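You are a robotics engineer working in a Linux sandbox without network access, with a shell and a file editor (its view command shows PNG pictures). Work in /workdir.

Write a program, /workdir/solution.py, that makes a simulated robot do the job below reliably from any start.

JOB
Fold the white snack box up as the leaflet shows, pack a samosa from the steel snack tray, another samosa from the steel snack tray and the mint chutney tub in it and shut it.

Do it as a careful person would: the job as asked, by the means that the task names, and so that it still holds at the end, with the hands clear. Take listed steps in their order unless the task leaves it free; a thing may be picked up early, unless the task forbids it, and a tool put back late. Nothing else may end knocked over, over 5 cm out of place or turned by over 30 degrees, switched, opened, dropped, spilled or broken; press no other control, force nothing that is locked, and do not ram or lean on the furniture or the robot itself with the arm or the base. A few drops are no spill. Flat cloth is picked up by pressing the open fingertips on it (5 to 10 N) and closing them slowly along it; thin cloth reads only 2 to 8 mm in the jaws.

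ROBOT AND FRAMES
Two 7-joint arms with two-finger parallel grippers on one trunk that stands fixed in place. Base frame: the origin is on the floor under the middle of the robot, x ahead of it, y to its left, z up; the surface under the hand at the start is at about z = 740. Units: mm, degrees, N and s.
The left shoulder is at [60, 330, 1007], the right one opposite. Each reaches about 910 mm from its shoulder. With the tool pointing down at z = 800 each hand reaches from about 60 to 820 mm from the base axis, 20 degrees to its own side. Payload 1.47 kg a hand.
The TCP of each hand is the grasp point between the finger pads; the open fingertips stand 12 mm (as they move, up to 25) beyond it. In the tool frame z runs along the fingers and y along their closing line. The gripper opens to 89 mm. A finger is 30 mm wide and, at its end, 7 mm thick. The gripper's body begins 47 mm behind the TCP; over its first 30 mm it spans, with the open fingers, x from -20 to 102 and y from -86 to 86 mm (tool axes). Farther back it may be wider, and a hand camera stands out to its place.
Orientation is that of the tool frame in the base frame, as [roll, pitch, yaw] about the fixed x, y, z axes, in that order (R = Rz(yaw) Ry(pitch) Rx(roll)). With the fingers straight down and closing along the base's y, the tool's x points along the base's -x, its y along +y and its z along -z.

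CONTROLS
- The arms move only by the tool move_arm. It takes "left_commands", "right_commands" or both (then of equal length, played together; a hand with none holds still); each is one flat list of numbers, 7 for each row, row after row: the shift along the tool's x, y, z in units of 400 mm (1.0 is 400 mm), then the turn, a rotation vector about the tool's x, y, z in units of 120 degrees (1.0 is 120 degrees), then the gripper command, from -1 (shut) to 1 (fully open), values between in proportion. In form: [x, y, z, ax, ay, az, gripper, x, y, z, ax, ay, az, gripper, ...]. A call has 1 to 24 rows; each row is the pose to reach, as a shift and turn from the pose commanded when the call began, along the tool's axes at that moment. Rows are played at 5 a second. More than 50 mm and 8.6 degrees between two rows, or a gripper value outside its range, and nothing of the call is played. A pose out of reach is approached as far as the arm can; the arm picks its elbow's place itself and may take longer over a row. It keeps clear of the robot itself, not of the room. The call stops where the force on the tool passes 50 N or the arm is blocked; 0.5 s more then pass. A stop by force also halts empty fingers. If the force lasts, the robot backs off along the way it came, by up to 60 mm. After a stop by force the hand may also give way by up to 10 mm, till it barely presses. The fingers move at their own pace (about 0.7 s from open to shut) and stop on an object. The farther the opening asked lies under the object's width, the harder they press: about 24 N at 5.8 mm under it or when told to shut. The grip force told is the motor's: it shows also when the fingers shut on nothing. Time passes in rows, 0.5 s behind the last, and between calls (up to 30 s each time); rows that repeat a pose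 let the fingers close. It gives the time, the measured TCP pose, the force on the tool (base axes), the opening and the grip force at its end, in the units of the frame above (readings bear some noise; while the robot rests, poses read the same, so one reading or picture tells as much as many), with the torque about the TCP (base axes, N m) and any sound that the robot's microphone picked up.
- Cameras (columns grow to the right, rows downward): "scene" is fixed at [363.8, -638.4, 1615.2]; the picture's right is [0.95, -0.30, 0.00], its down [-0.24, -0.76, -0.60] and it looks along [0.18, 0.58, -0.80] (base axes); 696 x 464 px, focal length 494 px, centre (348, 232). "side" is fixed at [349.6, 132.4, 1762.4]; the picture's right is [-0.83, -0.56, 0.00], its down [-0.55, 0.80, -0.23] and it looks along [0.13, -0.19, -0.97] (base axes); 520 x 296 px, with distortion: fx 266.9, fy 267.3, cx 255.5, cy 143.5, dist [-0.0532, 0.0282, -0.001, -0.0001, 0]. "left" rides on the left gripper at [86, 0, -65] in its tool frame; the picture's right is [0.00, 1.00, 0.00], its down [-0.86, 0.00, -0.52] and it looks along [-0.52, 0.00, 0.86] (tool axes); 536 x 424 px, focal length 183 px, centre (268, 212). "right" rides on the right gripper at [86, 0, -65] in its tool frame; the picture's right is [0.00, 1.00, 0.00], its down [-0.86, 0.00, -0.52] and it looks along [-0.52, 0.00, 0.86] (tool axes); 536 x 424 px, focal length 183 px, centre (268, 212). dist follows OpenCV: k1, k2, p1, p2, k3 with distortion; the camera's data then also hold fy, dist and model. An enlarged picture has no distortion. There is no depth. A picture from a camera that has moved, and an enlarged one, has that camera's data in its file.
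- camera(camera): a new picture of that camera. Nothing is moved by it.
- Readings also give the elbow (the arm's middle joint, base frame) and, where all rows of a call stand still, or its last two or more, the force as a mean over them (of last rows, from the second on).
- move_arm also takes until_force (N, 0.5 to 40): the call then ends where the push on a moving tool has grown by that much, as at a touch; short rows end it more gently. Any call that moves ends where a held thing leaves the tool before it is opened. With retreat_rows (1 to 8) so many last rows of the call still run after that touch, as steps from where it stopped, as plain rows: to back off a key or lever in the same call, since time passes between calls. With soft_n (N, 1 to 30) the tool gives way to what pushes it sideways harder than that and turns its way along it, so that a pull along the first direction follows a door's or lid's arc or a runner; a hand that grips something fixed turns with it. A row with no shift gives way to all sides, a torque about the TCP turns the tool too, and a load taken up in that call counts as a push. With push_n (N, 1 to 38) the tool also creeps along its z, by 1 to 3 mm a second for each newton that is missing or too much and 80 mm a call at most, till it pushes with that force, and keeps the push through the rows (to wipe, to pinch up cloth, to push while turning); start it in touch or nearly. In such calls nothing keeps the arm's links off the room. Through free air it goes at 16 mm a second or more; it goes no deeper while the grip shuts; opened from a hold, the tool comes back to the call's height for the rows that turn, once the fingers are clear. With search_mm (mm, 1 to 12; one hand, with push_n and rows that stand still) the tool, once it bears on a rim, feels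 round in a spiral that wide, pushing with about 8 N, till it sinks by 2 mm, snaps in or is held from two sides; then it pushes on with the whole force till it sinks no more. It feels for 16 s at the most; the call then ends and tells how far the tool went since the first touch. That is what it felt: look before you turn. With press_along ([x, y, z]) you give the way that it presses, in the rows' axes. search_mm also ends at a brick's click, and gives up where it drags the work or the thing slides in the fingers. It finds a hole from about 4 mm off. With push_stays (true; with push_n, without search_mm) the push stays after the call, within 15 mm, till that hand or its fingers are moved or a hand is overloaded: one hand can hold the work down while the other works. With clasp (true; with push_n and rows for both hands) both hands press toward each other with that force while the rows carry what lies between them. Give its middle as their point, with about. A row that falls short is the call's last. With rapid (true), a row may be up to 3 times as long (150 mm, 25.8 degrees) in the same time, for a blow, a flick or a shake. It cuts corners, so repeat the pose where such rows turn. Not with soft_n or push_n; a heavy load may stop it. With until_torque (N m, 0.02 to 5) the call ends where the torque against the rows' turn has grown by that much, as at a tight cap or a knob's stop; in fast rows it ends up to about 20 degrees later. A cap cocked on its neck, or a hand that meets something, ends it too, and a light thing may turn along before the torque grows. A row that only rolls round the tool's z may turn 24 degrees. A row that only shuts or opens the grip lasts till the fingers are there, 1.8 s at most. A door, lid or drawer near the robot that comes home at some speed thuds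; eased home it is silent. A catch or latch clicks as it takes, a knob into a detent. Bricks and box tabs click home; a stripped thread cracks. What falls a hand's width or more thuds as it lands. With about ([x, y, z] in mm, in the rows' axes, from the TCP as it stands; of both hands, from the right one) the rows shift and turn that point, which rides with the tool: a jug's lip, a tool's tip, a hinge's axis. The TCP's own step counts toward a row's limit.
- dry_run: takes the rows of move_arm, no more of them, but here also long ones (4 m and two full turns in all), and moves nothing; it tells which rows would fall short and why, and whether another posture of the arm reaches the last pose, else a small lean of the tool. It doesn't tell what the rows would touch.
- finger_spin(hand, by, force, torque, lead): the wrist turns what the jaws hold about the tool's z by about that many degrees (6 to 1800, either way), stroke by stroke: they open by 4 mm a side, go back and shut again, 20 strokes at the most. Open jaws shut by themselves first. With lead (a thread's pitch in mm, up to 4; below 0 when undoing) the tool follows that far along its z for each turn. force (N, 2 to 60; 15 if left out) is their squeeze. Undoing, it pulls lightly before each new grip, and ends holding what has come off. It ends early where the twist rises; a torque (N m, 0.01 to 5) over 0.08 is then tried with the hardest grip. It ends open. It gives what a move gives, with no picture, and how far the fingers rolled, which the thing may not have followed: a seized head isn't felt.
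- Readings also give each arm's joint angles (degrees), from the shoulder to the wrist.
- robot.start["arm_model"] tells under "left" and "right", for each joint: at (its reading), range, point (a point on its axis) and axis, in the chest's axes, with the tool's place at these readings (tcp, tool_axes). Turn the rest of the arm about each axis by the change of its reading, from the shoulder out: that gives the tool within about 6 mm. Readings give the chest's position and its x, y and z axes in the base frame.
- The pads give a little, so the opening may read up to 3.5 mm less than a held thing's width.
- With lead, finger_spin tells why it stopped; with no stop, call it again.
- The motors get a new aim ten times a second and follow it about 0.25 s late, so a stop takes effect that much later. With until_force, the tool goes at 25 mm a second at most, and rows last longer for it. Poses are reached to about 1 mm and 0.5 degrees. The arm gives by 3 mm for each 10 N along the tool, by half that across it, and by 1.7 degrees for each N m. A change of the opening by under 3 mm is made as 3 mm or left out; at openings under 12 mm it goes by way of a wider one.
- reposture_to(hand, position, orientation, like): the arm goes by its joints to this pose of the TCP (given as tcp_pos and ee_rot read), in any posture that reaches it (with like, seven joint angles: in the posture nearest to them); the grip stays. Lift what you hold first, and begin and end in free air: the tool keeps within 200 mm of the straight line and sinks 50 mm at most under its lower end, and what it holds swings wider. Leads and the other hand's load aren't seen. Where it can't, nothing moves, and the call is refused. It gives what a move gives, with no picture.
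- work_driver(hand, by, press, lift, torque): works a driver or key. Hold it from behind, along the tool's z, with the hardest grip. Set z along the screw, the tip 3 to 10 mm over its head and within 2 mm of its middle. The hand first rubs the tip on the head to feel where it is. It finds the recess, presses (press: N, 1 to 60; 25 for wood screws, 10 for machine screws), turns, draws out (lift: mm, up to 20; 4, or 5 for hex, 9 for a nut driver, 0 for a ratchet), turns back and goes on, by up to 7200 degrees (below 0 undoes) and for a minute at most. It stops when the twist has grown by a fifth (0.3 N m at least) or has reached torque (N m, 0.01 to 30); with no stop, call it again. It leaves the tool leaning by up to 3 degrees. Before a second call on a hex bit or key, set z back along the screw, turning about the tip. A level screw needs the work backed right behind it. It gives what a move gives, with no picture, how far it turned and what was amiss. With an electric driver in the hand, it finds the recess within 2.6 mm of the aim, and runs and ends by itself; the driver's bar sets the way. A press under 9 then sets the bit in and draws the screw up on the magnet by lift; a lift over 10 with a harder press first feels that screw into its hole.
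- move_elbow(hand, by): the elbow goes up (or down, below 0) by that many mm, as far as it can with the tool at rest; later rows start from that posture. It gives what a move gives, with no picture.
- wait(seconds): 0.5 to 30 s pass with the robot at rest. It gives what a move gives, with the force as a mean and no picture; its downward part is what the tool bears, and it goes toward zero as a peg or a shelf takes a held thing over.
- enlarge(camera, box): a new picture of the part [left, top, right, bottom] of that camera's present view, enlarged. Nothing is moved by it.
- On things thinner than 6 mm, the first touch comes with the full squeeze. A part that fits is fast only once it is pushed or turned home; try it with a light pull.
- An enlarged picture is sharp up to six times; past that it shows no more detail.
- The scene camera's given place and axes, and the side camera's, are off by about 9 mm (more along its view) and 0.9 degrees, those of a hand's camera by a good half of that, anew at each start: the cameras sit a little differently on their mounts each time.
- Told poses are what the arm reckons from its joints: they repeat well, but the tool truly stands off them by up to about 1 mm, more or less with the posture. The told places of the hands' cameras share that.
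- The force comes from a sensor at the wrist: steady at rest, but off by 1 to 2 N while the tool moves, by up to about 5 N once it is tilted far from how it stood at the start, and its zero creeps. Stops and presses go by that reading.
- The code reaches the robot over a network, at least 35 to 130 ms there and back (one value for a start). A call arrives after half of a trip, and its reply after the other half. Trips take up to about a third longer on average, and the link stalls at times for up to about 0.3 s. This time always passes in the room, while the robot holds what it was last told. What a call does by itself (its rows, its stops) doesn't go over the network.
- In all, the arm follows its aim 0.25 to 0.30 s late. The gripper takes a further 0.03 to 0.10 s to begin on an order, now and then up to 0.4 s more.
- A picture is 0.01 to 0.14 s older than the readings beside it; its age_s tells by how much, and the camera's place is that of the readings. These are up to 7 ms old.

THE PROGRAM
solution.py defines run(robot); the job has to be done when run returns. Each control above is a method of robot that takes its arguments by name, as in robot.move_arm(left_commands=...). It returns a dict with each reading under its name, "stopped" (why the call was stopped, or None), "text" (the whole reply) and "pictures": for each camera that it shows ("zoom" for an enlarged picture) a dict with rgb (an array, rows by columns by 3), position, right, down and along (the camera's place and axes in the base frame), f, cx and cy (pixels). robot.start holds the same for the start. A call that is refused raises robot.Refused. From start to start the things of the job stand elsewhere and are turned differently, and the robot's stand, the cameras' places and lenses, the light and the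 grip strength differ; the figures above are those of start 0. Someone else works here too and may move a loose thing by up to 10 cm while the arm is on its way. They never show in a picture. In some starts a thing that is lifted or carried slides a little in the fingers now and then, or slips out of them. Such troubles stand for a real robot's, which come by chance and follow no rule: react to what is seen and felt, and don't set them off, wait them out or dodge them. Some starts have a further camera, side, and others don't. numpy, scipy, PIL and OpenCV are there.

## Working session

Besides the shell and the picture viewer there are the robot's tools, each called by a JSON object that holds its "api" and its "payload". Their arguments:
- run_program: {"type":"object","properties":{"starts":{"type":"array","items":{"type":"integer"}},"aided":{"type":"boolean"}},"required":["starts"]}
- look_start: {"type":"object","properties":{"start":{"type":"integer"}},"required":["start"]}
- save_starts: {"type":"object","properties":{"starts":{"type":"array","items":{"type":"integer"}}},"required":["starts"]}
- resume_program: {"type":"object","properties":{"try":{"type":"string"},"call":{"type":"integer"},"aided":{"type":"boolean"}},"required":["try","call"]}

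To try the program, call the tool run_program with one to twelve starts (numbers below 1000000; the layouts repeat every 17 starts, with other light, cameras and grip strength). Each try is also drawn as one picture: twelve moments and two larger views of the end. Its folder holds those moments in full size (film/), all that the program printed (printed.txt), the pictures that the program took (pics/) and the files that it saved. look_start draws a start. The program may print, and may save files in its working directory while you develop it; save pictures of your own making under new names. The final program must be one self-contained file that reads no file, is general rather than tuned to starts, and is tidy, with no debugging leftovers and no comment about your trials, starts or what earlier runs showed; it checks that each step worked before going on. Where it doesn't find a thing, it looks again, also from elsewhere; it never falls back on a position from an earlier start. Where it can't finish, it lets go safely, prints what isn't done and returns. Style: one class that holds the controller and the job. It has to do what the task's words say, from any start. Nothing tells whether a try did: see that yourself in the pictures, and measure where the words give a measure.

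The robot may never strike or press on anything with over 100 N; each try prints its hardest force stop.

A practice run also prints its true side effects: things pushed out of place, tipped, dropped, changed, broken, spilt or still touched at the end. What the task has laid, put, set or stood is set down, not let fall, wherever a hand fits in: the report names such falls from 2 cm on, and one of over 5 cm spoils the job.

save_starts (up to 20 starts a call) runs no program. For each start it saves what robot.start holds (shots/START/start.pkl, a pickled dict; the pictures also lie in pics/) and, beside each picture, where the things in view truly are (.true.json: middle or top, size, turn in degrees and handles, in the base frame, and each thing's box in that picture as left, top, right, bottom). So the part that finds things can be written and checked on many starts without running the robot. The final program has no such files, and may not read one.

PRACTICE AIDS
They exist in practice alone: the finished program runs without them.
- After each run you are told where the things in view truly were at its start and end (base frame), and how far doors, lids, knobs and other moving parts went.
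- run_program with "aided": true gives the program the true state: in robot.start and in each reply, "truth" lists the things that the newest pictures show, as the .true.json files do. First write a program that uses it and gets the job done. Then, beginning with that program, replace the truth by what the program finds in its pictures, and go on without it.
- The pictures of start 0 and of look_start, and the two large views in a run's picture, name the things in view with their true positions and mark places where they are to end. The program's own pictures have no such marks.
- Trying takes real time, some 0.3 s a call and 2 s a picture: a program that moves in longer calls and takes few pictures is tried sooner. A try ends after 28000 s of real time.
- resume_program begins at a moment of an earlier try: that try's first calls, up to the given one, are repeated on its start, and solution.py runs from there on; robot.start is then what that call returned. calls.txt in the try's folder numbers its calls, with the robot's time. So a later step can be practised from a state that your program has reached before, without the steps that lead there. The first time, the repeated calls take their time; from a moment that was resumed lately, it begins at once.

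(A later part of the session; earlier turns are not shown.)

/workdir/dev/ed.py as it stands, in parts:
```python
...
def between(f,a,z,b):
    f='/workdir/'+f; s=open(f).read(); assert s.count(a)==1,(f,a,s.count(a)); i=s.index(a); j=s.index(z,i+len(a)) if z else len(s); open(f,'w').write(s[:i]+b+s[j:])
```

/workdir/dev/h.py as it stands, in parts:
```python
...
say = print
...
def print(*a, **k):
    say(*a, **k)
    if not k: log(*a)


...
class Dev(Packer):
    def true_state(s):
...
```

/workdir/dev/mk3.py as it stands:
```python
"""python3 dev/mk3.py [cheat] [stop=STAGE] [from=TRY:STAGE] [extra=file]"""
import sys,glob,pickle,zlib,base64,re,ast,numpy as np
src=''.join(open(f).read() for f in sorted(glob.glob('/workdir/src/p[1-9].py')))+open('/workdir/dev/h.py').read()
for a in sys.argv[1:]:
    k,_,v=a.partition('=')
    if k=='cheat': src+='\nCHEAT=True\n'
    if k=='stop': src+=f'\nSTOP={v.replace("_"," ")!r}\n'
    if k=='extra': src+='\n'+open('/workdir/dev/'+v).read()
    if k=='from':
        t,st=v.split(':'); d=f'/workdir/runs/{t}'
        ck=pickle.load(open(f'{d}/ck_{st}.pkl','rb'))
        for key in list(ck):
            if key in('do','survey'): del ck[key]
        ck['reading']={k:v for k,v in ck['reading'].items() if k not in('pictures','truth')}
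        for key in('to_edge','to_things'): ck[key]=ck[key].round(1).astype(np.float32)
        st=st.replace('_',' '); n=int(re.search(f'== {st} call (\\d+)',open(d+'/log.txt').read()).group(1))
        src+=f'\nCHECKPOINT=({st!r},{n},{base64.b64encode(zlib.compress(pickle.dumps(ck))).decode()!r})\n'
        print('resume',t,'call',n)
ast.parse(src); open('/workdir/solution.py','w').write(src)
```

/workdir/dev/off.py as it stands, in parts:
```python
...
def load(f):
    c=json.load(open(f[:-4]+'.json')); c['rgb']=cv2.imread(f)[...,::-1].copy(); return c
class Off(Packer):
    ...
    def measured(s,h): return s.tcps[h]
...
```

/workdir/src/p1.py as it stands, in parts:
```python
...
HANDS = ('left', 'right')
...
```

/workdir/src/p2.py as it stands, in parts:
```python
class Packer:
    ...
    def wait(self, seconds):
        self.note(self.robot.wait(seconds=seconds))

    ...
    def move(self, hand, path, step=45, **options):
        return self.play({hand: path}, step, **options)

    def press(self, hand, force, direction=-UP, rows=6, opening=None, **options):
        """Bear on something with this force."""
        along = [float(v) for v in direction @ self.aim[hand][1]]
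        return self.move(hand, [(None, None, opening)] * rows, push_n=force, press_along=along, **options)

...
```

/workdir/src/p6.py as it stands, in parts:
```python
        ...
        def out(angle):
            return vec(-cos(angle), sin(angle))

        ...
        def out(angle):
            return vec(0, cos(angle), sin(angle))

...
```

```bash
cd /workdir/runs && for s in 0 9 11; do echo "--- $s"; grep -v "^  #" 070_start$s/log.txt | cut -c1-170 | head -14; done; echo; grep -n "pry" 070_start0/trace.txt | sed -n '8,16p' | cut -c1-250; echo; tail -12 070_start11/trace.txt | cut -c1-330
```

```text
--- 0
== sides call 17 t 25 ||  @499,-129,202
  move by [-32. -16.  -8.] [18. 43.  8. 42.  7.  7.  7. 43. 39. 50.]
  move by [-8.  0. -4.] [16. 42.  7. 41. 10. 10. 10. 42. 42. 49.]
  move by [-8.  0. -4.] [12. 46. 11. 45. 13. 13. 13. 46. 43. 53.]
sides: a panel could not be pried off the counter; trying again
sides: a panel could not be pried off the counter; trying again
Stopped: a panel could not be pried off the counter. Not done: sides, back ears, front ears, front wall, flap, far wing, near wing, back wall, packing, lid.
END 407.1 || NS:90 NBE:-30 NFE:-30 @468,-143,195
--- 9
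== sides call 17 t 26 ||  @550,-69,152
  move by [-32. -72.  44.] [ 18.  33.  15.   9. -22. -22. -22.  33.   8.  55.]
  move by [ 0.  0. 16.] [ 15.  31.   9.  12. -20. -20. -20.  30.  12.  50.]
== back ears call 79 t 196 || NS:91 NBE:-32 NFE:-32 FS:89 FBE:-20 FFE:-20 @514,-143,191
== front ears call 99 t 244 || NS:88 NBE:90 NFE:-32 FS:89 FBE:91 FFE:-20 @513,-143,191
== front wall call 126 t 303 || NS:89 NBE:90 NFE:89 FS:90 FBE:91 FFE:90 @512,-142,191
front wall: stopped in row 9 (left hand): the force on the tool passed its limit at 50 N (the readings are from after the stop); the commanded pose is now the measured on
front wall: stopped in row 7 (left hand): the force on the tool passed its limit at 50 N (the readings are from after the stop); the commanded pose is now the measured on
Stopped: a panel could not be pried off the counter. Not done: front wall, flap, far wing, near wing, back wall, packing, lid.
END 423.8 || NS:89 NBE:89 NFE:89 FS:90 FBE:90 FFE:89 @512,-143,191
--- 11
== sides call 17 t 26 ||  @422,-239,209
  move by [  0.  16. -28.] [ 14.  24.   9. -17. -23. -23. -23.  61.   2.  69.]
== back ears call 70 t 176 || NS:90 NBE:-28 NFE:-28 FS:90 FBE:-28 FFE:-28 @432,-229,186
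== front ears call 90 t 222 || NS:85 NBE:90 NFE:-28 FS:91 FBE:88 FFE:-28 @430,-229,185
== front wall call 117 t 280 || NS:90 NBE:90 NFE:89 FS:91 FBE:88 FFE:89 @429,-226,185
  move by [-104.  -24.    0.] [-91. -61. -18.  11.  -6.  -6.  -6.  18.  33.  24.]
front wall: the left arm fell short of its pose; trying again
Stopped: the left arm fell short of its pose. Not done: front wall, flap, far wing, near wing, back wall, packing, lid.
The hands could not be taken clear: the left arm fell short of its pose.
END 398.0 || front:88 top:30 inn:115 NS:90 NBE:90 NFE:90 FS:91 FBE:88 FFE:90 @316,-260,187

76:76 176s fold>pry move_arm | l [  0.1 -53.3   2.6] F[-1.2 -0.6 23.3] w47.3/6 j[-10. 146.] | r [-173.6    5.1    3.2] F[-0.3  1.1 -1.2] w15.6/0 j[15. 20.] || NS:91 NBE:-30 NFE:-30 @471,-144,196 STOP stopped in row 7 (right hand): the force on the to
77:77 178s fold>pry>press move_arm | l [  0.1 -53.3   2.6] F[-1.4 -0.1 22.9] w47.6/6 j[-10. 146.] | r [-166.4    5.     4.8] F[-4.3  1.2 -0.1] w15.6/0 j[15. 21.] || NS:91 NBE:-30 NFE:-30 @471,-144,196
78:78 182s fold>pry move_arm | l [  0.2 -53.4   2.6] F[-1.2 -0.6 23.5] w47.3/6 j[-10. 146.] | r [-159.6    5.2   17.5] F[-0.2  1.  -1.3] w15.6/0 j[18. 21.] || NS:91 NBE:-30 NFE:-30 @471,-144,196
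79:79 183s fold>pry move_arm | l [  0.2 -53.4   2.6] F[-1.2 -0.5 23.2] w47.3/6 j[-10. 146.] | r [-168.7    5.5    4.5] F[-0.2  1.6 -1.1] w15.6/0 j[17. 21.] || NS:91 NBE:-30 NFE:-30 @471,-144,196
80:80 185s fold>pry move_arm | l [  0.2 -53.4   2.6] F[-1.3 -0.6 23.2] w47.6/6 j[-10. 146.] | r [-168.2    4.9    2.9] F[-0.4  1.1 -1.2] w15.6/0 j[17. 22.] || NS:91 NBE:-30 NFE:-30 @471,-144,196 STOP stopped in row 4 (right hand): the force on the to
81:81 187s fold>pry>press move_arm | l [  0.2 -53.4   2.6] F[-1.4 -0.4 23. ] w47.3/6 j[-10. 146.] | r [-162.4    5.1    4.7] F[-1.8  1.   1.6] w15.6/0 j[17. 22.] || NS:91 NBE:-30 NFE:-30 @471,-144,196
82:82 190s fold>pry move_arm | l [  0.2 -53.4   2.6] F[-1.3 -0.6 23.4] w47.3/6 j[-10. 146.] | r [-157.3    5.1   17.2] F[-0.1  1.3 -1.3] w15.6/0 j[19. 22.] || NS:91 NBE:-30 NFE:-30 @471,-144,196
83:83 192s fold>pry move_arm | l [  0.2 -53.4   2.6] F[-1.1 -0.6 23.2] w47.3/6 j[-10. 146.] | r [-170.3    5.3    5. ] F[ 0.1  0.9 -1.1] w15.6/0 j[18. 22.] || NS:91 NBE:-30 NFE:-30 @471,-144,196
84:84 193s fold>pry move_arm | l [  0.2 -53.4   2.6] F[-1.3 -0.7 23.2] w47.6/6 j[-10. 146.] | r [-170.2    4.6    3. ] F[-0.2  1.  -1.2] w15.6/0 j[18. 22.] || NS:91 NBE:-30 NFE:-30 @471,-144,196 STOP stopped in row 5 (right hand): the force on the to

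158 382s fold_front>roll_front move_arm | l [  0.1 -62.8  45.9] F[ 0.2 -3.2  3.5] w35.9/2 j[ 8. 57.] | r [-3.5 54.6  1.4] F[ 0.2  0.9 24.2] w48.4/6 j[46. 70.] || front:90 top:10 inn:96 NS:90 NBE:90 NFE:90 FS:90 FBE:88 FFE:90 @316,-260,187
159 384s fold_front>roll_front move_arm | l [ -0.  -64.1  38.9] F[-1.5 -2.2  1.4] w32.8/3 j[ 6. 59.] | r [-3.5 54.7  1.4] F[ 0.4  1.  24. ] w48.4/6 j[46. 70.] || front:90 top:7 inn:113 NS:90 NBE:90 NFE:90 FS:90 FBE:88 FFE:90 @316,-260,187
160 385s fold_front>roll_front move_arm | l [ -0.4 -66.3  34.7] F[ 0.5 -5.5  5.7] w27.6/2 j[ 2. 65.] | r [-3.5 54.7  1.4] F[ 0.3  1.2 23.7] w48.4/6 j[46. 70.] || front:90 top:9 inn:125 NS:90 NBE:90 NFE:90 FS:90 FBE:88 FFE:90 @316,-260,187
161 387s fold_front>roll_front move_arm | l [ -0.6 -69.4  30. ] F[-0.1 -3.6  4.4] w21.3/2 j[-1. 68.] | r [-3.5 54.7  1.4] F[ 0.4  0.7 24.1] w48.4/6 j[46. 70.] || front:90 top:8 inn:140 NS:90 NBE:90 NFE:90 FS:90 FBE:88 FFE:90 @316,-260,187
162 388s fold_front>roll_front move_arm | l [ -0.5 -72.   28.4] F[ 0.2 -2.7  4.5] w16.1/9 j[-2. 70.] | r [-3.5 54.7  1.4] F[ 0.3  1.2 23.9] w48.4/6 j[46. 70.] || front:90 top:19 inn:140 NS:90 NBE:90 NFE:90 FS:90 FBE:88 FFE:90 @316,-260,187
163 390s fold_front>roll_front move_arm | l [ -0.2 -76.3  27.9] F[ 1.2 -9.3 10.4] w7.5/14 j[-2. 70.] | r [-3.6 54.8  1.4] F[ 0.3  1.8 23.4] w48.4/6 j[46. 70.] || front:90 top:47 inn:129 NS:90 NBE:90 NFE:90 FS:91 FBE:88 FFE:90 @316,-260,187
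164 393s fold_front>lock_front move_arm | l [  0.4 -74.2  26.9] F[0.8 1.8 0.4] w12.5/1 j[-19. 103.] | r [-3.5 54.7  1.4] F[ 0.4  1.2 24. ] w48.4/6 j[46. 70.] || front:90 top:38 inn:131 NS:90 NBE:90 NFE:90 FS:91 FBE:88 FFE:90 @316,-260,187 !! left hand out of reach, approached as far as the arm can: row 7 (row 7: the arm would me
165 394s fold_front>lock_front move_arm | l [ -0.1 -74.4  23. ] F[-0.5  1.5  1.5] w12.5/0 j[-19. 103.] | r [-3.5 54.7  1.4] F[ 0.4  1.1 24. ] w48.4/6 j[46. 70.] || front:90 top:40 inn:131 NS:90 NBE:90 NFE:90 FS:91 FBE:88 FFE:90 @316,-260,187 !! left hand out of reach, approached as far as the arm can: row 4 (row 4: the arm would
166 395s withdraw move_arm | l [  1.2 -73.9  25.3] F[0.4 1.4 0.1] w30.4/0 j[-19. 103.] | r [-3.5 54.7  1.4] F[ 0.5  0.9 24.1] w48.4/6 j[46. 70.] || front:89 top:36 inn:122 NS:90 NBE:90 NFE:90 FS:91 FBE:88 FFE:90 @316,-260,187
167 396s withdraw>rise move_arm | l [  0.6 -74.3  38.1] F[-0.6  1.5  0.6] w30.4/1 j[-21. 102.] | r [-3.6 54.7  1.4] F[ 0.4  1.2 24.3] w48.4/7 j[46. 70.] || front:88 top:31 inn:118 NS:90 NBE:90 NFE:90 FS:91 FBE:88 FFE:90 @316,-260,187 !! left hand out of reach, approached as far as the arm can: row 1 (row 1: the arm would meet th
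168 397s withdraw move_arm | l [  0.7 -74.3  40.6] F[0.4 1.6 1.1] w30.4/0 j[-23. 100.] | r [-3.5 54.7  1.4] F[ 0.4  1.1 24. ] w48.4/7 j[46. 70.] || front:88 top:30 inn:116 NS:90 NBE:90 NFE:90 FS:91 FBE:88 FFE:90 @316,-260,187
169 398s withdraw>rise move_arm | l [  1.  -74.2  41.6] F[-0.2  1.1  0.4] w30.4/1 j[-23. 100.] | r [-3.5 54.7  1.4] F[ 0.4  1.  24.1] w48.4/6 j[46. 70.] || front:88 top:30 inn:115 NS:90 NBE:90 NFE:90 FS:91 FBE:88 FFE:90 @316,-260,187 !! left hand out of reach, approached as far as the arm can: row 1 (row 1: the arm would meet th
```

```bash
cd /workdir/runs && grep "roll_front\|lock_front" 070_start7/trace.txt | head -28 | sed 's/NS:.*@/@/; s/fold_front>//; s/ j\[[^]]*\]//g' | cut -c1-220; echo;  grep "lock_front" 070_start2/trace.txt | sed 's/NS:.*@/@/; s/fold_front>//; s/ j\[[^]]*\]//g' | cut -c1-220
```

```text
140 337s roll_front>travel move_arm | l [   0.1 -175.9   67. ] F[-0.7 -0.2 -0.2] w39.6/0 | r [ 2.3 54.9  0.7] F[ 0.9  1.7 23.2] w48.3/7 || front:44 top:5 inn:39 @400,-186,181
141 339s roll_front move_arm | l [   0.1 -142.2   67.4] F[-0.4 -0.5 -0.5] w39.6/0 | r [ 2.3 54.9  0.7] F[ 1.1  1.7 23.3] w48.3/7 || front:52 top:5 inn:42 @400,-186,181
142 342s roll_front move_arm | l [  -0.1 -106.2   70.7] F[-0.8 -0.6  1. ] w34.5/0 | r [ 2.3 54.8  0.7] F[ 0.9  1.6 23.4] w48.3/6 || front:70 top:8 inn:52 @400,-186,181
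143 344s roll_front move_arm | l [ -0.2 -85.6  60.3] F[-0.6 -0.6  2.1] w42.8/1 | r [ 2.3 54.8  0.7] F[ 1.   1.3 23.2] w48.3/6 || front:85 top:12 inn:67 @400,-186,181
144 346s roll_front move_arm | l [  0.2 -70.6  53.3] F[-0.6 -1.2  1.7] w37.3/0 | r [ 2.3 54.8  0.6] F[ 1.   1.4 23.3] w48.3/6 || front:90 top:15 inn:79 @400,-186,181
145 348s roll_front move_arm | l [ -0.3 -63.7  46.9] F[ 1.6 -8.1  5.6] w35.6/3 | r [ 2.4 54.9  0.6] F[ 0.9  1.8 23. ] w48.3/6 || front:90 top:14 inn:90 @400,-186,181
146 350s roll_front move_arm | l [  0.6 -64.2  37.4] F[ 0.  -4.1  1.8] w34.5/2 | r [ 2.3 55.   0.6] F[ 0.9  1.9 23.2] w48.3/6 || front:90 top:13 inn:108 @400,-186,181 STOP stopped in row 4 (left hand): the held thing lef
147 352s roll_front move_arm | l [ -0.1 -67.8  33.7] F[ 0.9 -5.2  4.9] w26.5/5 | r [ 2.3 55.   0.6] F[ 0.9  1.9 23.1] w48.3/6 || front:90 top:12 inn:124 @400,-186,181
148 353s roll_front move_arm | l [ -0.6 -70.1  30.1] F[-0.  -3.5  2.7] w21.6/3 | r [ 2.3 54.9  0.6] F[ 0.9  1.9 23.2] w48.3/6 || front:90 top:12 inn:135 @400,-186,181
149 354s roll_front move_arm | l [ -0.8 -73.3  28.5] F[-0.  -2.2  3.6] w15.2/8 | r [ 2.3 54.9  0.6] F[ 0.8  2.  23.2] w48.3/7 || front:90 top:23 inn:137 @400,-186,181
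150 356s roll_front move_arm | l [ -0.8 -77.7  27.7] F[ 1.5 -7.3  8.9] w6.0/28 | r [ 2.3 55.1  0.6] F[ 0.8  2.1 23. ] w48.3/6 || front:90 top:53 inn:126 @400,-186,181
151 359s lock_front move_arm | l [  0.8 -75.1  30.8] F[0.7 0.8 0. ] w12.4/1 | r [ 2.3 55.   0.6] F[ 1.1  1.6 23.1] w48.3/6 || front:90 top:40 inn:130 @400,-186,181
152 360s lock_front move_arm | l [  0.4 -75.1  30.6] F[-0.6  1.  -0.4] w12.4/1 | r [ 2.3 54.9  0.6] F[ 1.1  1.6 23.4] w48.3/6 || front:90 top:40 inn:129 @400,-186,181 STOP stopped in row 2 (left hand): the force on the t
153 362s lock_front>press move_arm | l [  0.2 -74.9  20.7] F[ 0.9 -0.4  2.1] w12.9/1 | r [ 2.3 54.9  0.6] F[ 1.   1.8 23.3] w48.3/6 || front:90 top:42 inn:129 @400,-186,181
154 364s lock_front>press move_arm | l [  0.6 -74.8  18.4] F[ 3.8 -3.1 15.5] w12.9/2 | r [ 2.4 55.   0.6] F[ 0.8  1.8 22.7] w48.3/6 || front:90 top:49 inn:123 @400,-186,181
155 366s lock_front>press move_arm | l [  0.8 -74.7  15.8] F[ 4.9 -5.5 24.6] w13.1/3 | r [ 2.3 55.   0.6] F[ 0.6  1.9 22.5] w48.3/6 || front:89 top:78 inn:94 @400,-186,181
156 367s lock_front>press move_arm | l [  0.8 -75.   16.3] F[ 1.7 -2.3  4.1] w12.4/2 | r [ 2.3 55.   0.7] F[ 0.9  2.6 23.6] w48.8/7 || front:90 top:72 inn:102 @400,-186,181 STOP stopped in row 3 (left hand): the held thi
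157 369s lock_front>press move_arm | l [  0.6 -75.7  15.1] F[ 6.9 -9.6 30.9] w11.5/26 | r [ 2.2 55.1  0.6] F[ 1.3  3.6 25.5] w48.8/8 || front:89 top:76 inn:99 @400,-186,181
158 371s lock_front>press move_arm | l [  0.8 -76.4  14.5] F[  6.1 -10.1  30.7] w9.9/23 | r [ 2.3 55.2  0.5] F[ 1.1  3.6 24.9] w48.8/7 || front:90 top:74 inn:102 @400,-186,181
159 373s lock_front>press move_arm | l [  0.5 -75.   14.5] F[ 4.9 -9.2 28.6] w11.5/5 | r [ 2.2 55.3  0.5] F[ 1.3  4.  25.3] w48.8/7 || front:90 top:74 inn:102 @400,-186,181
160 375s lock_front>press move_arm | l [  0.3 -76.5  14.4] F[  5.8 -10.1  32.9] w9.7/28 | r [ 2.2 55.5  0.6] F[ 1.3  4.1 25.2] w48.8/8 || front:90 top:74 inn:103 @400,-186,181
161 377s lock_front>press move_arm | l [  0.3 -74.9  14.4] F[ 4.6 -8.4 28.2] w11.5/4 | r [ 2.1 55.5  0.6] F[ 1.3  4.  25.2] w48.8/8 || front:90 top:73 inn:104 @400,-186,181
162 379s lock_front>press move_arm | l [ -0.  -76.5  14.5] F[  6.8 -12.   36.3] w9.2/28 | r [ 2.2 55.6  0.6] F[ 1.1  4.2 25.1] w48.8/7 || front:90 top:74 inn:104 @400,-186,181
163 380s lock_front move_arm | l [ -0.3 -74.3  15.7] F[ 1.  -2.8 15.5] w29.9/0 | r [ 2.  55.6  0.6] F[ 1.1  4.1 25.4] w49.2/7 || front:90 top:72 inn:105 @401,-186,181
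164 381s lock_front>rise move_arm | l [  3.  -75.1  74.9] F[ 0.1 -0.   0.3] w29.9/0 | r [ 2.1 55.5  0.6] F[ 0.8  4.4 24.4] w48.8/7 || front:52 top:39 inn:75 @401,-186,181
165 382s lock_front>rise move_arm | l [  2.5 -74.7  91.8] F[0.1 0.1 0.2] w29.9/0 | r [ 2.2 55.5  0.6] F[ 0.9  4.1 24. ] w48.8/6 || front:52 top:39 inn:75 @401,-186,181
168 390s roll_front>travel move_arm | l [   0.6 -178.9   67.2] F[-0.5  0.   0. ] w39.6/0 | r [ 3.  53.3  0.6] F[ 0.7  3.5 24.3] w48.8/7 || front:52 top:39 inn:75 @401,-186,181
169 392s roll_front move_arm | l [   0.2 -145.1   67.8] F[-0.4 -0.3  0. ] w39.6/0 | r [ 3.  53.2  0.6] F[ 0.7  3.4 24. ] w48.8/7 || front:52 top:39 inn:75 @401,-186,181

143 329s lock_front move_arm | l [  0.9 -74.7  32. ] F[-0.7  0.4  1. ] w12.5/1 | r [ 1.9 56.   1.2] F[ 0.4  1.5 22.8] w48.0/6 || front:90 top:39 inn:130 @439,-107,183
144 330s lock_front move_arm | l [  1.6 -74.7  30.5] F[-0.2  0.6 -1.2] w12.5/1 | r [ 2.  55.9  1.2] F[ 0.6  1.7 23.3] w48.0/6 || front:90 top:40 inn:130 @439,-107,183 STOP stopped in row 3 (left hand): the force on the t
145 332s lock_front>press move_arm | l [  1.2 -74.6  21.4] F[-0.6  0.3  2.6] w12.5/2 | r [ 2.  55.9  1.2] F[ 0.7  1.7 23.5] w48.0/6 || front:90 top:42 inn:129 @439,-107,183
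146 334s lock_front>press move_arm | l [  1.7 -74.5  18.4] F[ 4.7 -2.6 16.1] w12.8/2 | r [ 2.1 55.9  1.2] F[ 0.5  1.6 22.9] w48.0/6 || front:90 top:49 inn:123 @439,-107,183
147 336s lock_front>press move_arm | l [  1.7 -74.2  16.1] F[ 5.9 -4.1 23.7] w13.1/3 | r [ 2.  56.   1.2] F[ 0.3  1.7 22.7] w48.0/6 || front:89 top:78 inn:94 @439,-107,183
148 337s lock_front>press move_arm | l [  2.  -74.7  16.3] F[ 0.6 -1.1  4.7] w12.5/2 | r [ 2.  56.   1.1] F[ 0.7  2.3 23.5] w48.0/6 || front:90 top:72 inn:101 @439,-107,183 STOP stopped in row 4 (left hand): the held thi
149 344s lock_front>press move_arm | l [  1.2 -77.5  14.9] F[ 6.7 -8.4 29.5] w6.7/12 | r [ 2.  56.4  1.2] F[ 0.2  2.2 22.6] w48.0/5 || front:90 top:85 inn:95 @440,-107,183
150 346s lock_front>press move_arm | l [  1.1 -77.4  14.8] F[ 7.2 -9.3 32.2] w6.7/12 | r [ 2.  56.4  1.2] F[ 0.   2.5 22.5] w48.0/6 || front:90 top:88 inn:93 @440,-108,183
151 347s lock_front>press move_arm | l [  1.5 -74.9  13.4] F[ 4.8 -7.8 26.8] w10.9/1 | r [ 1.9 56.5  1.2] F[-0.1  2.6 22.8] w48.0/6 || front:90 top:90 inn:90 @440,-108,183 !! heard: click, click
152 349s lock_front move_arm | l [  0.7 -75.5  15.1] F[-1.5 -1.4  5.8] w29.6/0 | r [ 1.8 56.5  1.1] F[ 0.3  2.6 23. ] w48.0/7 || front:90 top:89 inn:90 @440,-108,183
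153 350s lock_front>rise move_arm | l [  3.7 -73.4  81.1] F[-0.7  0.5  0.1] w29.6/0 | r [ 1.7 56.5  1.1] F[ 0.3  2.6 23.2] w48.0/6 || front:90 top:89 inn:90 @440,-108,183
154 350s lock_front>rise move_arm | l [  3.7 -74.   91.3] F[-0.5  0.   0.2] w29.6/0 | r [ 1.7 56.5  1.1] F[ 0.4  2.3 23.2] w48.0/6 || front:90 top:89 inn:90 @440,-108,183
```

```bash
cd /workdir/runs && grep -m2 "out of reach" 070_start11/trace.txt | sed 's/.*!!//' ; grep -h "out of reach\|short" 070_start*/trace.txt 069*/trace.txt | grep -v "^16[4-9] 39" | cut -c1-60,200-420 | head; python3 - <<'EOF'
import pickle,glob,numpy as np
for d in sorted(glob.glob('069_*')+glob.glob('070_*')):
    known={}; out=[]
    for f in sorted(glob.glob(d+'/v*.pkl')):
        for t in pickle.load(open(f,'rb'))['things']:
            if t['name'] in('samosa','mint chutney tub','steel snack tray','snack box leaflet'):
                c=np.array(t['centre']); L=known.setdefault(t['name'],[])
                if all(np.linalg.norm(c-k)>12 for k in L):
                    L.append(c)
                    if len(L)>(2 if t['name']=='samosa' else 1): out.append(f"{f[-8:-4]}:{t['name'].split()[-1]}{c.astype(int).tolist()}")
    print(d,' '.join(out[:9]).replace(', ',','))
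EOF
```

```text
 left hand out of reach, approached as far as the arm can: row 7 (row 7: the arm would meet the other arm; short by 3.0 mm and 7.0 degrees)
 left hand out of reach, approached as far as the arm can: row 4 (row 4: the arm would meet the other arm; short by 3.0 mm and 0.0 degrees)
103 232s withdraw>rise move_arm | l [  5.  -58.5  79.8] F[-03 (row 3: the arm would meet the other arm; short by 14.0 mm and 0.0 degrees) STOP stopped in row 3 (left hand): the held thing left the tool; the commanded pose is now the measured one
142 320s withdraw>rise move_arm | l [  2.9 -58.5  79.8] F[-03 (row 3: the arm would meet the other arm; short by 10.0 mm and 0.0 degrees) STOP stopped in row 3 (left hand): the held thing left the tool; the commanded pose is now the measured one
181 407s withdraw>rise move_arm | l [  3.  -58.7  80.1] F[ 03 (row 3: the arm would meet the other arm; short by 10.0 mm and 0.0 degrees) STOP stopped in row 3 (left hand): the held thing left the tool; the commanded pose is now the measured one
069_start3 0254:samosa[346,-215,827] 0259:samosa[347,-215,752] 0270:samosa[443,-197,827] 0275:samosa[444,-197,752]
069_start4 0260:samosa[372,-198,826] 0265:samosa[371,-197,752] 0276:samosa[458,-181,828] 0281:samosa[458,-180,752] 0304:tub[412,-148,829] 0309:tub[412,-145,754]
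069_start8 0255:samosa[368,-182,827] 0260:samosa[369,-181,752] 0271:samosa[475,-181,828] 0276:samosa[476,-178,752]
070_start0 0032:samosa[558,140,756] 0032:samosa[605,71,756] 0032:tub[517,219,757]
070_start10 0308:samosa[397,-87,827] 0313:samosa[398,-87,752] 0324:samosa[488,-87,827] 0329:samosa[488,-87,752] 0354:tub[438,-39,828] 0359:tub[438,-37,754] 0422:samosa[393,-100,752] 0422:samosa[483,-100,752] 0422:tub[434,-50,754]
070_start11 
070_start12 0263:samosa[423,-145,827] 0268:samosa[423,-144,752] 0279:samosa[527,-148,826] 0284:samosa[529,-145,752] 0309:tub[477,-98,829] 0314:tub[477,-94,754]
070_start13 0322:samosa[389,-177,826] 0327:samosa[389,-176,752] 0338:samosa[479,-179,827] 0343:samosa[479,-178,752] 0368:tub[431,-129,828] 0373:tub[429,-129,754]
070_start14 0264:samosa[438,-132,826] 0269:samosa[438,-132,752] 0280:samosa[523,-127,828] 0285:samosa[523,-128,752] 0310:tub[483,-86,830] 0315:tub[482,-82,754]
070_start15 0275:samosa[458,-110,827] 0280:samosa[458,-112,752] 0291:samosa[554,-96,820] 0296:samosa[555,-97,752] 0319:tub[510,-59,830] 0324:tub[511,-58,754]
070_start16 0274:samosa[391,-202,825] 0279:samosa[390,-201,752] 0290:samosa[473,-199,828] 0295:samosa[472,-199,752] 0318:tub[431,-152,829] 0323:tub[429,-153,754]
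070_start2 0262:samosa[389,-144,828] 0267:samosa[388,-143,752] 0278:samosa[471,-115,827] 0283:samosa[470,-115,752] 0306:tub[417,-88,829] 0311:tub[415,-86,754]
070_start6 0269:samosa[490,-95,826] 0274:samosa[490,-94,752] 0295:samosa[589,-93,828] 0300:samosa[589,-90,752] 0356:tub[534,-51,822] 0361:tub[533,-51,754]
070_start7 
070_start9 0031:samosa[382,144,755] 0031:samosa[458,111,756] 0031:tub[534,65,758] 0031:tray[454,106,747] 0041:samosa[365,144,755] 0041:samosa[438,104,756] 0041:tub[509,51,758] 0041:tray[433,100,747] 0116:samosa[345,161,755]
```

```bash
cd /workdir/runs && sed -n '/== near wing/,/== back wall/p' 070_start10/log.txt | cut -c1-150 | head -14; sed -n '/== near wing/,/== back wall/p' 070_start13/log.txt | cut -c1-150 | head -14; grep -n "" 070_start10/trace.txt | sed -n '205,232p' | sed 's/front:90.*flap/flap/; s/ j\[[^]]*\]//g; s/| l [^|]*//; s/NBE.*@/@/; s/^[0-9]*://' | cut -c1-160; grep "shut" 070_start10/trace.txt | head -12 | sed 's/front:90.*back/back/; s/ j\[[^]]*\]//g; s/NBE.*@/@/' | cut -c1-200
```

```text
== near wing call 201 t 469 || front:90 top:88 inn:91 flap:86 NS:90 NBE:90 NFE:90 FS:90 FW:97 FBE:91 FFE:90 @449,-68,174
  #203 472s  [-0.1  0.2  0.5] NW:0(-1)
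  #216 508s  [-0.   0.2  0.1] NW:89(+19)
  #222 527s  [0.6 0.5 0.2] NW:102(+12)
  #228 541s  [0.2 0.5 0.3] flap:86(-11) NW:102(+12)
  #234 554s  [-0.   0.2  0.2] flap:86(-11) NW:102(+13)
  #240 568s  [0.5 0.4 0.3] flap:86(-12) NW:102(+13)
  #246 582s  [ 0.1 -0.   0.3] flap:86(-12) NW:102(+12)
near wing: the near wing would not stay at its angle; trying again
  #253 590s FAILED [ 6.1 -3.   0.3]
  #258 600s  [0.7 7.  0.1] NW:102(+12)
  #264 613s  [0.1 7.1 0.2] NW:96(+18)
== back wall call 264 t 613 || front:90 top:88 inn:91 flap:85 NS:90 NW:96 NBE:90 NFE:90 FS:90 FW:97 FBE:90 FFE:90 @440,-65,179
== near wing call 211 t 493 || front:90 top:90 inn:90 flap:85 NS:89 NBE:89 NFE:90 FS:89 FW:96 FBE:89 FFE:90 @434,-160,177
  #213 496s FAILED [0. 0. 0.] NW:0(+0)
  #226 532s FAILED [-2. -2. -2.] NW:92(+4)
  #232 551s FAILED [0. 0. 0.] NW:101(-5)
  #238 565s FAILED [0. 1. 0.] NW:100(-5)
  #244 578s FAILED [1. 0. 0.] NW:100(-5)
  #250 591s FAILED [0. 0. 0.] NW:100(-4)
  #256 605s FAILED [0. 0. 0.] NW:100(-4)
near wing: the near wing would not stay at its angle; trying again
  #263 613s  [-0.6 -0.4  0.3]
  #268 623s FAILED [-1.6  1.6 -0.7] NW:100(+0)
  #274 637s FAILED [0. 0. 0.] NW:98(-2)
== back wall call 274 t 637 || front:90 top:89 inn:90 flap:85 NS:89 NW:98 NBE:89 NFE:90 FS:89 FW:96 FBE:89 FFE:90 @431,-156,179
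205 479s fold>pry move_arm | r [165.4 250.5   3.6] F[ 0.1  0.3 -0.2] w15.6/0 || flap:86 NS:90 @449,-68,174 STOP stopped in row 8 (right hand): the force on the 
206 481s fold>pry>press move_arm | r [157.2 250.3   3.8] F[5.6 1.5 2.9] w15.6/0 || flap:86 NS:90 @449,-68,174
207 485s fold>pry move_arm | r [155.3 250.9  13.6] F[ 7.8  0.2 -0.7] w15.6/0 || flap:86 NS:90 NW:12 @449,-68,175
208 487s fold>pry move_arm | r [150.5 251.   25.7] F[8.  1.5 1. ] w15.6/0 || flap:86 NS:90 NW:27 @449,-68,175
209 489s fold>pry move_arm | r [157.8 249.7  12.7] F[ 0.1  0.3 -0.1] w15.6/0 || flap:86 NS:90 NW:7 @449,-68,175
210 490s fold move_arm | r [156.2 249.9   4.6] F[ 2.3 -0.2  0.4] w15.6/0 || flap:86 NS:90 NW:2 @449,-68,175
211 494s fold move_arm | r [136.8 251.   32.5] F[17.   2.3 11.6] w16.0/0 || flap:86 NS:90 NW:41 @450,-67,176
212 497s fold move_arm | r [ 69.6 249.9  13.3] F[-0.3 -0.7  3. ] w15.6/0 || flap:86 NS:90 NW:152 @448,-67,179
213 502s fold>wait wait | r [ 69.8 250.   13. ] F[-0.3 -0.4  2.6] w15.6/0 || flap:86 NS:90 NW:152 @448,-67,179
214 505s fold move_arm | r [132.9 249.9  59.9] F[-0.2  0.3 -0.2] w15.6/0 || flap:86 NS:90 NW:89 @448,-67,179
215 508s fold>inspect>hover move_arm | r [ -2.8 261.8 138.7] F[-0.1  0.2  0. ] w88.8/0 || flap:86 NS:90 NW:89 @448,-67,179
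216 0s fold>inspect>photograph camera
217 513s fold>travel move_arm | r [119.4 249.8  32.9] F[-0.   0.3 -0.1] w16.0/0 || flap:86 NS:90 NW:89 @448,-67,179
218 516s fold move_arm | r [ 70.5 250.1   7.2] F[1.2 0.5 4.5] w16.0/0 || flap:86 NS:90 NW:172 @447,-67,179
219 522s fold>wait wait | r [ 70.5 250.1   7.2] F[1.4 0.6 4.7] w16.0/0 || flap:86 NS:90 NW:172 @447,-67,179
220 524s fold move_arm | r [133.7 250.3  60.6] F[-0.2  0.2 -0.1] w16.0/0 || flap:86 NS:90 NW:102 @447,-67,179
221 527s fold>inspect>hover move_arm | r [ -2.7 262.6 139.1] F[-0.1  0.2  0. ] w88.8/0 || flap:86 NS:90 NW:102 @447,-67,179
222 0s fold>inspect>photograph camera
223 532s fold>travel move_arm | r [ 46.4 249.7  41.9] F[-0.3  0.3  0.2] w16.0/0 || flap:86 NS:90 NW:102 @447,-67,179
224 534s fold move_arm | r [ 68.8 250.   41.8] F[-0.2  0.2  0.1] w16.0/0 || flap:86 NS:90 NW:102 @447,-67,179
225 536s fold>wait wait | r [ 68.7 250.1  41.7] F[-0.1  0.2  0.1] w16.0/0 || flap:86 NS:90 NW:102 @447,-67,179
226 537s fold move_arm | r [ 53.5 250.2  41.3] F[-0.2  0.3  0.2] w16.0/0 || flap:86 NS:90 NW:102 @447,-67,179
227 541s fold>inspect>hover move_arm | r [ -2.8 262.4 139.5] F[-0.1  0.2 -0.1] w88.8/0 || flap:86 NS:90 NW:102 @447,-67,179
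228 0s fold>inspect>photograph camera
229 546s fold>travel move_arm | r [ 45.9 250.   41.7] F[-0.3  0.2  0.2] w16.0/0 || flap:86 NS:90 NW:102 @447,-67,179
230 548s fold move_arm | r [ 68.8 250.2  41.7] F[-0.3  0.2  0.1] w16.0/0 || flap:86 NS:90 NW:102 @447,-67,179
231 549s fold>wait wait | r [ 68.9 250.3  41.5] F[-0.4  0.2  0.1] w16.0/0 || flap:86 NS:90 NW:102 @447,-67,179
232 550s fold move_arm | r [ 54.2 250.5  41.4] F[-0.1  0.2  0.1] w16.0/0 || flap:86 NS:90 NW:102 @447,-67,179
363 800s shut>travel move_arm | l [  0.4 -85.8  56.7] F[ 0.1  0.3 -0.1] w39.6/0 || back:31 flap:85 NS:90 NW:96 @439,-60,179
364 803s shut>travel move_arm | r [ -0.4 316.9   9.9] F[-0.   1.4  0. ] w16.4/0 || back:31 flap:85 NS:90 NW:96 @439,-60,179
365 808s shut move_arm | r [ -1.1 213.6 132.2] F[-0.1  1.6  0.2] w16.4/0 || back:31 lid:1 flap:85 NS:90 NW:96 @439,-60,179
366 812s shut move_arm | r [ -1.7  12.7 147.3] F[-0.3  2.   0.4] w16.4/0 || back:31 lid:38 flap:85 NS:90 NW:96 @439,-58,179
367 813s shut move_arm | r [ -2.3  -1.8 131.2] F[-0.4  1.9  0.5] w16.0/0 || back:90 lid:48 flap:85 NS:90 NW:96 @439,-58,179
368 815s shut move_arm | r [ -2.2 -14.1 113.8] F[0.3 1.6 0.6] w16.4/0 || back:90 lid:58 flap:85 NS:90 NW:96 @439,-58,179
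369 817s shut move_arm | l [ -1.2 -93.3  54.7] F[-3.4 -9.2 -5. ] w40.0/0 | r [ -6.5 -18.7 107.4] F[ 6.5 12.5 26.6] w17.6/4 || back:90 lid:61 flap:80 NS:90 NW:96 @443,-56,180
370 818s shut move_arm | r [ -1.6  -2.8 129.1] F[-0.1  1.2  0.3] w16.0/0 || back:90 lid:50 flap:86 NS:90 NW:96 @441,-58,180 STOP stopped in row 5 (right hand): the held thing left the tool; the comman
378 831s shut>travel move_arm | l [  0.3 -86.3  57.3] F[ 0.3  0.1 -0.3] w40.0/0 || back:42 lid:29 flap:29 NS:90 NW:96 @441,-58,179
379 835s shut>travel move_arm | r [ -0.1 318.1  10.7] F[-0.1  1.4  0.1] w16.0/0 || back:42 lid:29 flap:29 NS:90 NW:96 @441,-58,179
380 839s shut move_arm | r [  0.  214.5 132.6] F[-0.1  1.3  0.2] w16.0/0 || back:42 lid:29 flap:29 NS:90 NW:96 @441,-58,179
381 843s shut move_arm | r [ -0.2  13.  145.6] F[-0.2  1.4  0.3] w16.0/0 || back:42 lid:49 flap:29 NS:90 NW:96 @441,-58,179
```

```bash
cd /workdir && cat > dev/x1.py <<'EOF'
def do(s, stage):
    s.wait(.5); s.state = s.true_state()
    for h, w in zip(HANDS, (0, 46)): s.aim[h] = (*s.measured(h), w)
    hand='left'
    def at(z, opening, nod=-42):
        return s.between((0, -77.3, z), 180, opening, nod)
    s.move(hand, [at(24, 12, 0)] * 3 + [at(30, 12)])
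    s.move(hand, [at(23, 12)], 3)
    for force, opening in SEQ:
        s.press(hand, force, opening=opening, push_stays=True, rows=ROWS)
        if s.clicks >= 2: break
    say(*[l.split('| r')[0].split('move_arm')[-1]+l.split('||')[-1].split('NS')[0]+l.split('@')[-1][11:50] for l in open('trace.txt').read().splitlines()], sep='\n')
    raise SystemExit
Dev.do = do
ROWS=6
SEQ=((8,12),(12,12),(12,0),(20,0),(28,0),(28,10),(33,0),(28,10))
EOF
python3 dev/mk3.py from=070_start7:front_wall extra=x1.py
```

```text
resume 070_start7 call 122
```

{"api": "resume_program", "payload": {"try": "070_start7", "call": 150, "aided": true}}

```text
start 7: the program ran to its end; ended at 378 s after 11 calls; force stops 0; side effects: snack box is still touched; snack box front is still touched; snack box roll is still touched; picture: runs/071_start7/film.png
truly, at the start (base frame, mm): white snack box middle [461.0, -237.0, 741.0], turned 173.0 degrees; samosa middle [590.0, 116.0, 754.0], turned -46.0 degrees; white snack box inside top [461.0, -238.0, 742.0], turned 173.0 degrees; samosa middle [507.0, 131.0, 754.0], turned -96.0 degrees; mint chutney tub middle [674.0, 90.0, 756.0], turned -104.0 degrees; white snack box left side middle [584.0, -253.0, 741.0], turned to 0.0 degrees (shut 90.0, open 0.0); white snack box back wall middle [447.0, -343.0, 741.0], turned to -0.0 degrees (shut 90.0, open 0.0); white snack box left back ear middle [570.0, -358.0, 741.0], turned to 0.0 degrees (shut 90.0, open 0.0); white snack box front wall middle [475.0, -130.0, 741.0], turned to -0.0 degrees (shut 90.0, open 0.0); snack box leaflet middle [728.0, -227.0, 873.0], turned -103.0 degrees; white snack box left front ear middle [598.0, -147.0, 741.0], turned to -0.0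 degrees (shut 90.0, open 0.0); white snack box wall top middle [479.0, -100.0, 741.0], turned to -0.0 degrees (shut 90.0, open 0.0); white snack box right side middle [338.0, -221.0, 741.0], turned to -0.0 degrees (shut 90.0, open 0.0); white snack box right back ear middle [324.0, -326.0, 741.0], turned to 0.0 degrees (shut 90.0, open 0.0); white snack box inner wall middle [483.0, -70.0, 741.0], turned to -0.0 degrees (shut 90.0, open 0.0); white snack box lid middle [433.0, -447.0, 741.0], turned to 0.0 degrees (shut 90.0, open 0.0)
truly, at the end (base frame, mm): white snack box middle [400.0, -186.0, 741.0], turned -179.0 degrees; samosa middle [590.0, 116.0, 754.0], turned -46.0 degrees; white snack box inside top [400.0, -188.0, 742.0], turned -179.0 degrees; samosa middle [507.0, 131.0, 754.0], turned -96.0 degrees; mint chutney tub middle [674.0, 90.0, 756.0], turned -104.0 degrees; white snack box inner wall middle [399.0, -112.0, 769.0], turned to 86.8 degrees (shut 90.0, open 0.0); white snack box front wall middle [399.0, -107.0, 769.0], turned to 90.4 degrees (shut 90.0, open 0.0); white snack box wall top middle [399.0, -110.0, 797.0], turned to 92.6 degrees (shut 90.0, open 0.0); white snack box right front ear middle [333.0, -111.0, 769.0], turned to 90.8 degrees (shut 90.0, open 0.0); white snack box back wall middle [402.0, -294.0, 741.0], turned to 0.2 degrees (shut 90.0, open 0.0); white snack box right back ear middle [335.0, -265.0, 769.0], turned to 89.7 degrees (shut 90.0, open 0.0); white snack box left back ear middle [468.0, -264.0, 769.0], turned to 88.4 degrees (shut 90.0, open 0.0); white snack box left front ear middle [466.0, -109.0, 769.0], turned to 90.8 degrees (shut 90.0, open 0.0); white snack box right side middle [304.0, -188.0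, 769.0], turned to 89.6 degrees (shut 90.0, open 0.0); white snack box left side middle [496.0, -185.0, 769.0], turned to 90.0 degrees (shut 90.0, open 0.0); white snack box lid middle [403.0, -398.0, 741.0], turned to -0.2 degrees (shut 90.0, open 0.0)
truly, parts that move: white snack box left side turns from 90 (shut) to 0 (open) degrees: 0 at the start, 0 to 158 on the way, 90 at the end; white snack box back wall turns from 90 (shut) to 0 (open) degrees: -0 at the start, -0 to 0.2 on the way, 0.2 at the end; white snack box left back ear turns from 90 (shut) to 0 (open) degrees: 0 at the start, -59.4 to 153.4 on the way, 88.4 at the end; white snack box front wall turns from 90 (shut) to 0 (open) degrees: -0 at the start, -0.1 to 90.5 on the way, 90.4 at the end; white snack box left front ear turns from 90 (shut) to 0 (open) degrees: -0 at the start, -59.4 to 154.4 on the way, 90.8 at the end; white snack box wall top turns from 90 (shut) to 0 (open) degrees: -0 at the start, -0 to 92.6 on the way, 92.6 at the end; white snack box right side turns from 90 (shut) to 0 (open) degrees: -0 at the start, -0 to 157.6 on the way, 89.6 at the end; white snack box right back ear turns from 90 (shut) to 0 (open) degrees: 0 at the start, -58.8 to 155.4 on the way, 89.7 at the end
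123 357s wait wait | l [ -1.2 -76.6  27.6] F[ 1.8 -7.4  9. ] w6.0/28 j[-9. 49.]  front:90 top:53 inn:126 1
 | l [  0.6 -74.7  26.8] F[-0.2  1.1  0.7] w12.4/1 j[-52. 106.]  front:90 top:41 inn:129 1
 | l [  1.  -74.6  20. ] F[0.  0.8 1.2] w12.4/1 j[-52. 107.]  front:90 top:43 inn:129 1
 | l [  1.1 -74.5  18.9] F[ 0.9 -1.   7.4] w12.4/1 j[-51. 106.]  front:90 top:44 inn:128 1
 | l [  1.1 -74.3  18.3] F[ 1.5 -2.3 12.1] w12.9/1 j[-51. 106.]  front:90 top:47 inn:125 1
 | l [  1.  -77.7  18.5] F[ 2.5 -4.2 11.4] w6.4/28 j[-51. 106.]  front:90 top:54 inn:126 1
 | l [  0.9 -77.6  18.4] F[ 4.5 -7.9 18.8] w6.4/28 j[-51. 106.]  front:90 top:55 inn:125 1
 | l [  0.6 -77.5  18.1] F[ 6.1 -9.9 29.1] w6.4/27 j[-51. 106.]  front:90 top:56 inn:124 1
 | l [  0.9 -74.8  15.8] F[ 4.8 -9.9 26.9] w10.8/2 j[-51. 106.]  front:90 top:72 inn:105 1
 | l [  0.6 -77.3  15.6] F[  6.9 -12.   34.1] w6.4/28 j[-50. 106.]  front:90 top:78 inn:102 1
 | l [  0.5 -75.2  14.3] F[ 3.4 -7.9 25.6] w9.9/3 j[-50. 106.]  front:90 top:93 inn:87 1 !! heard: click, click
```

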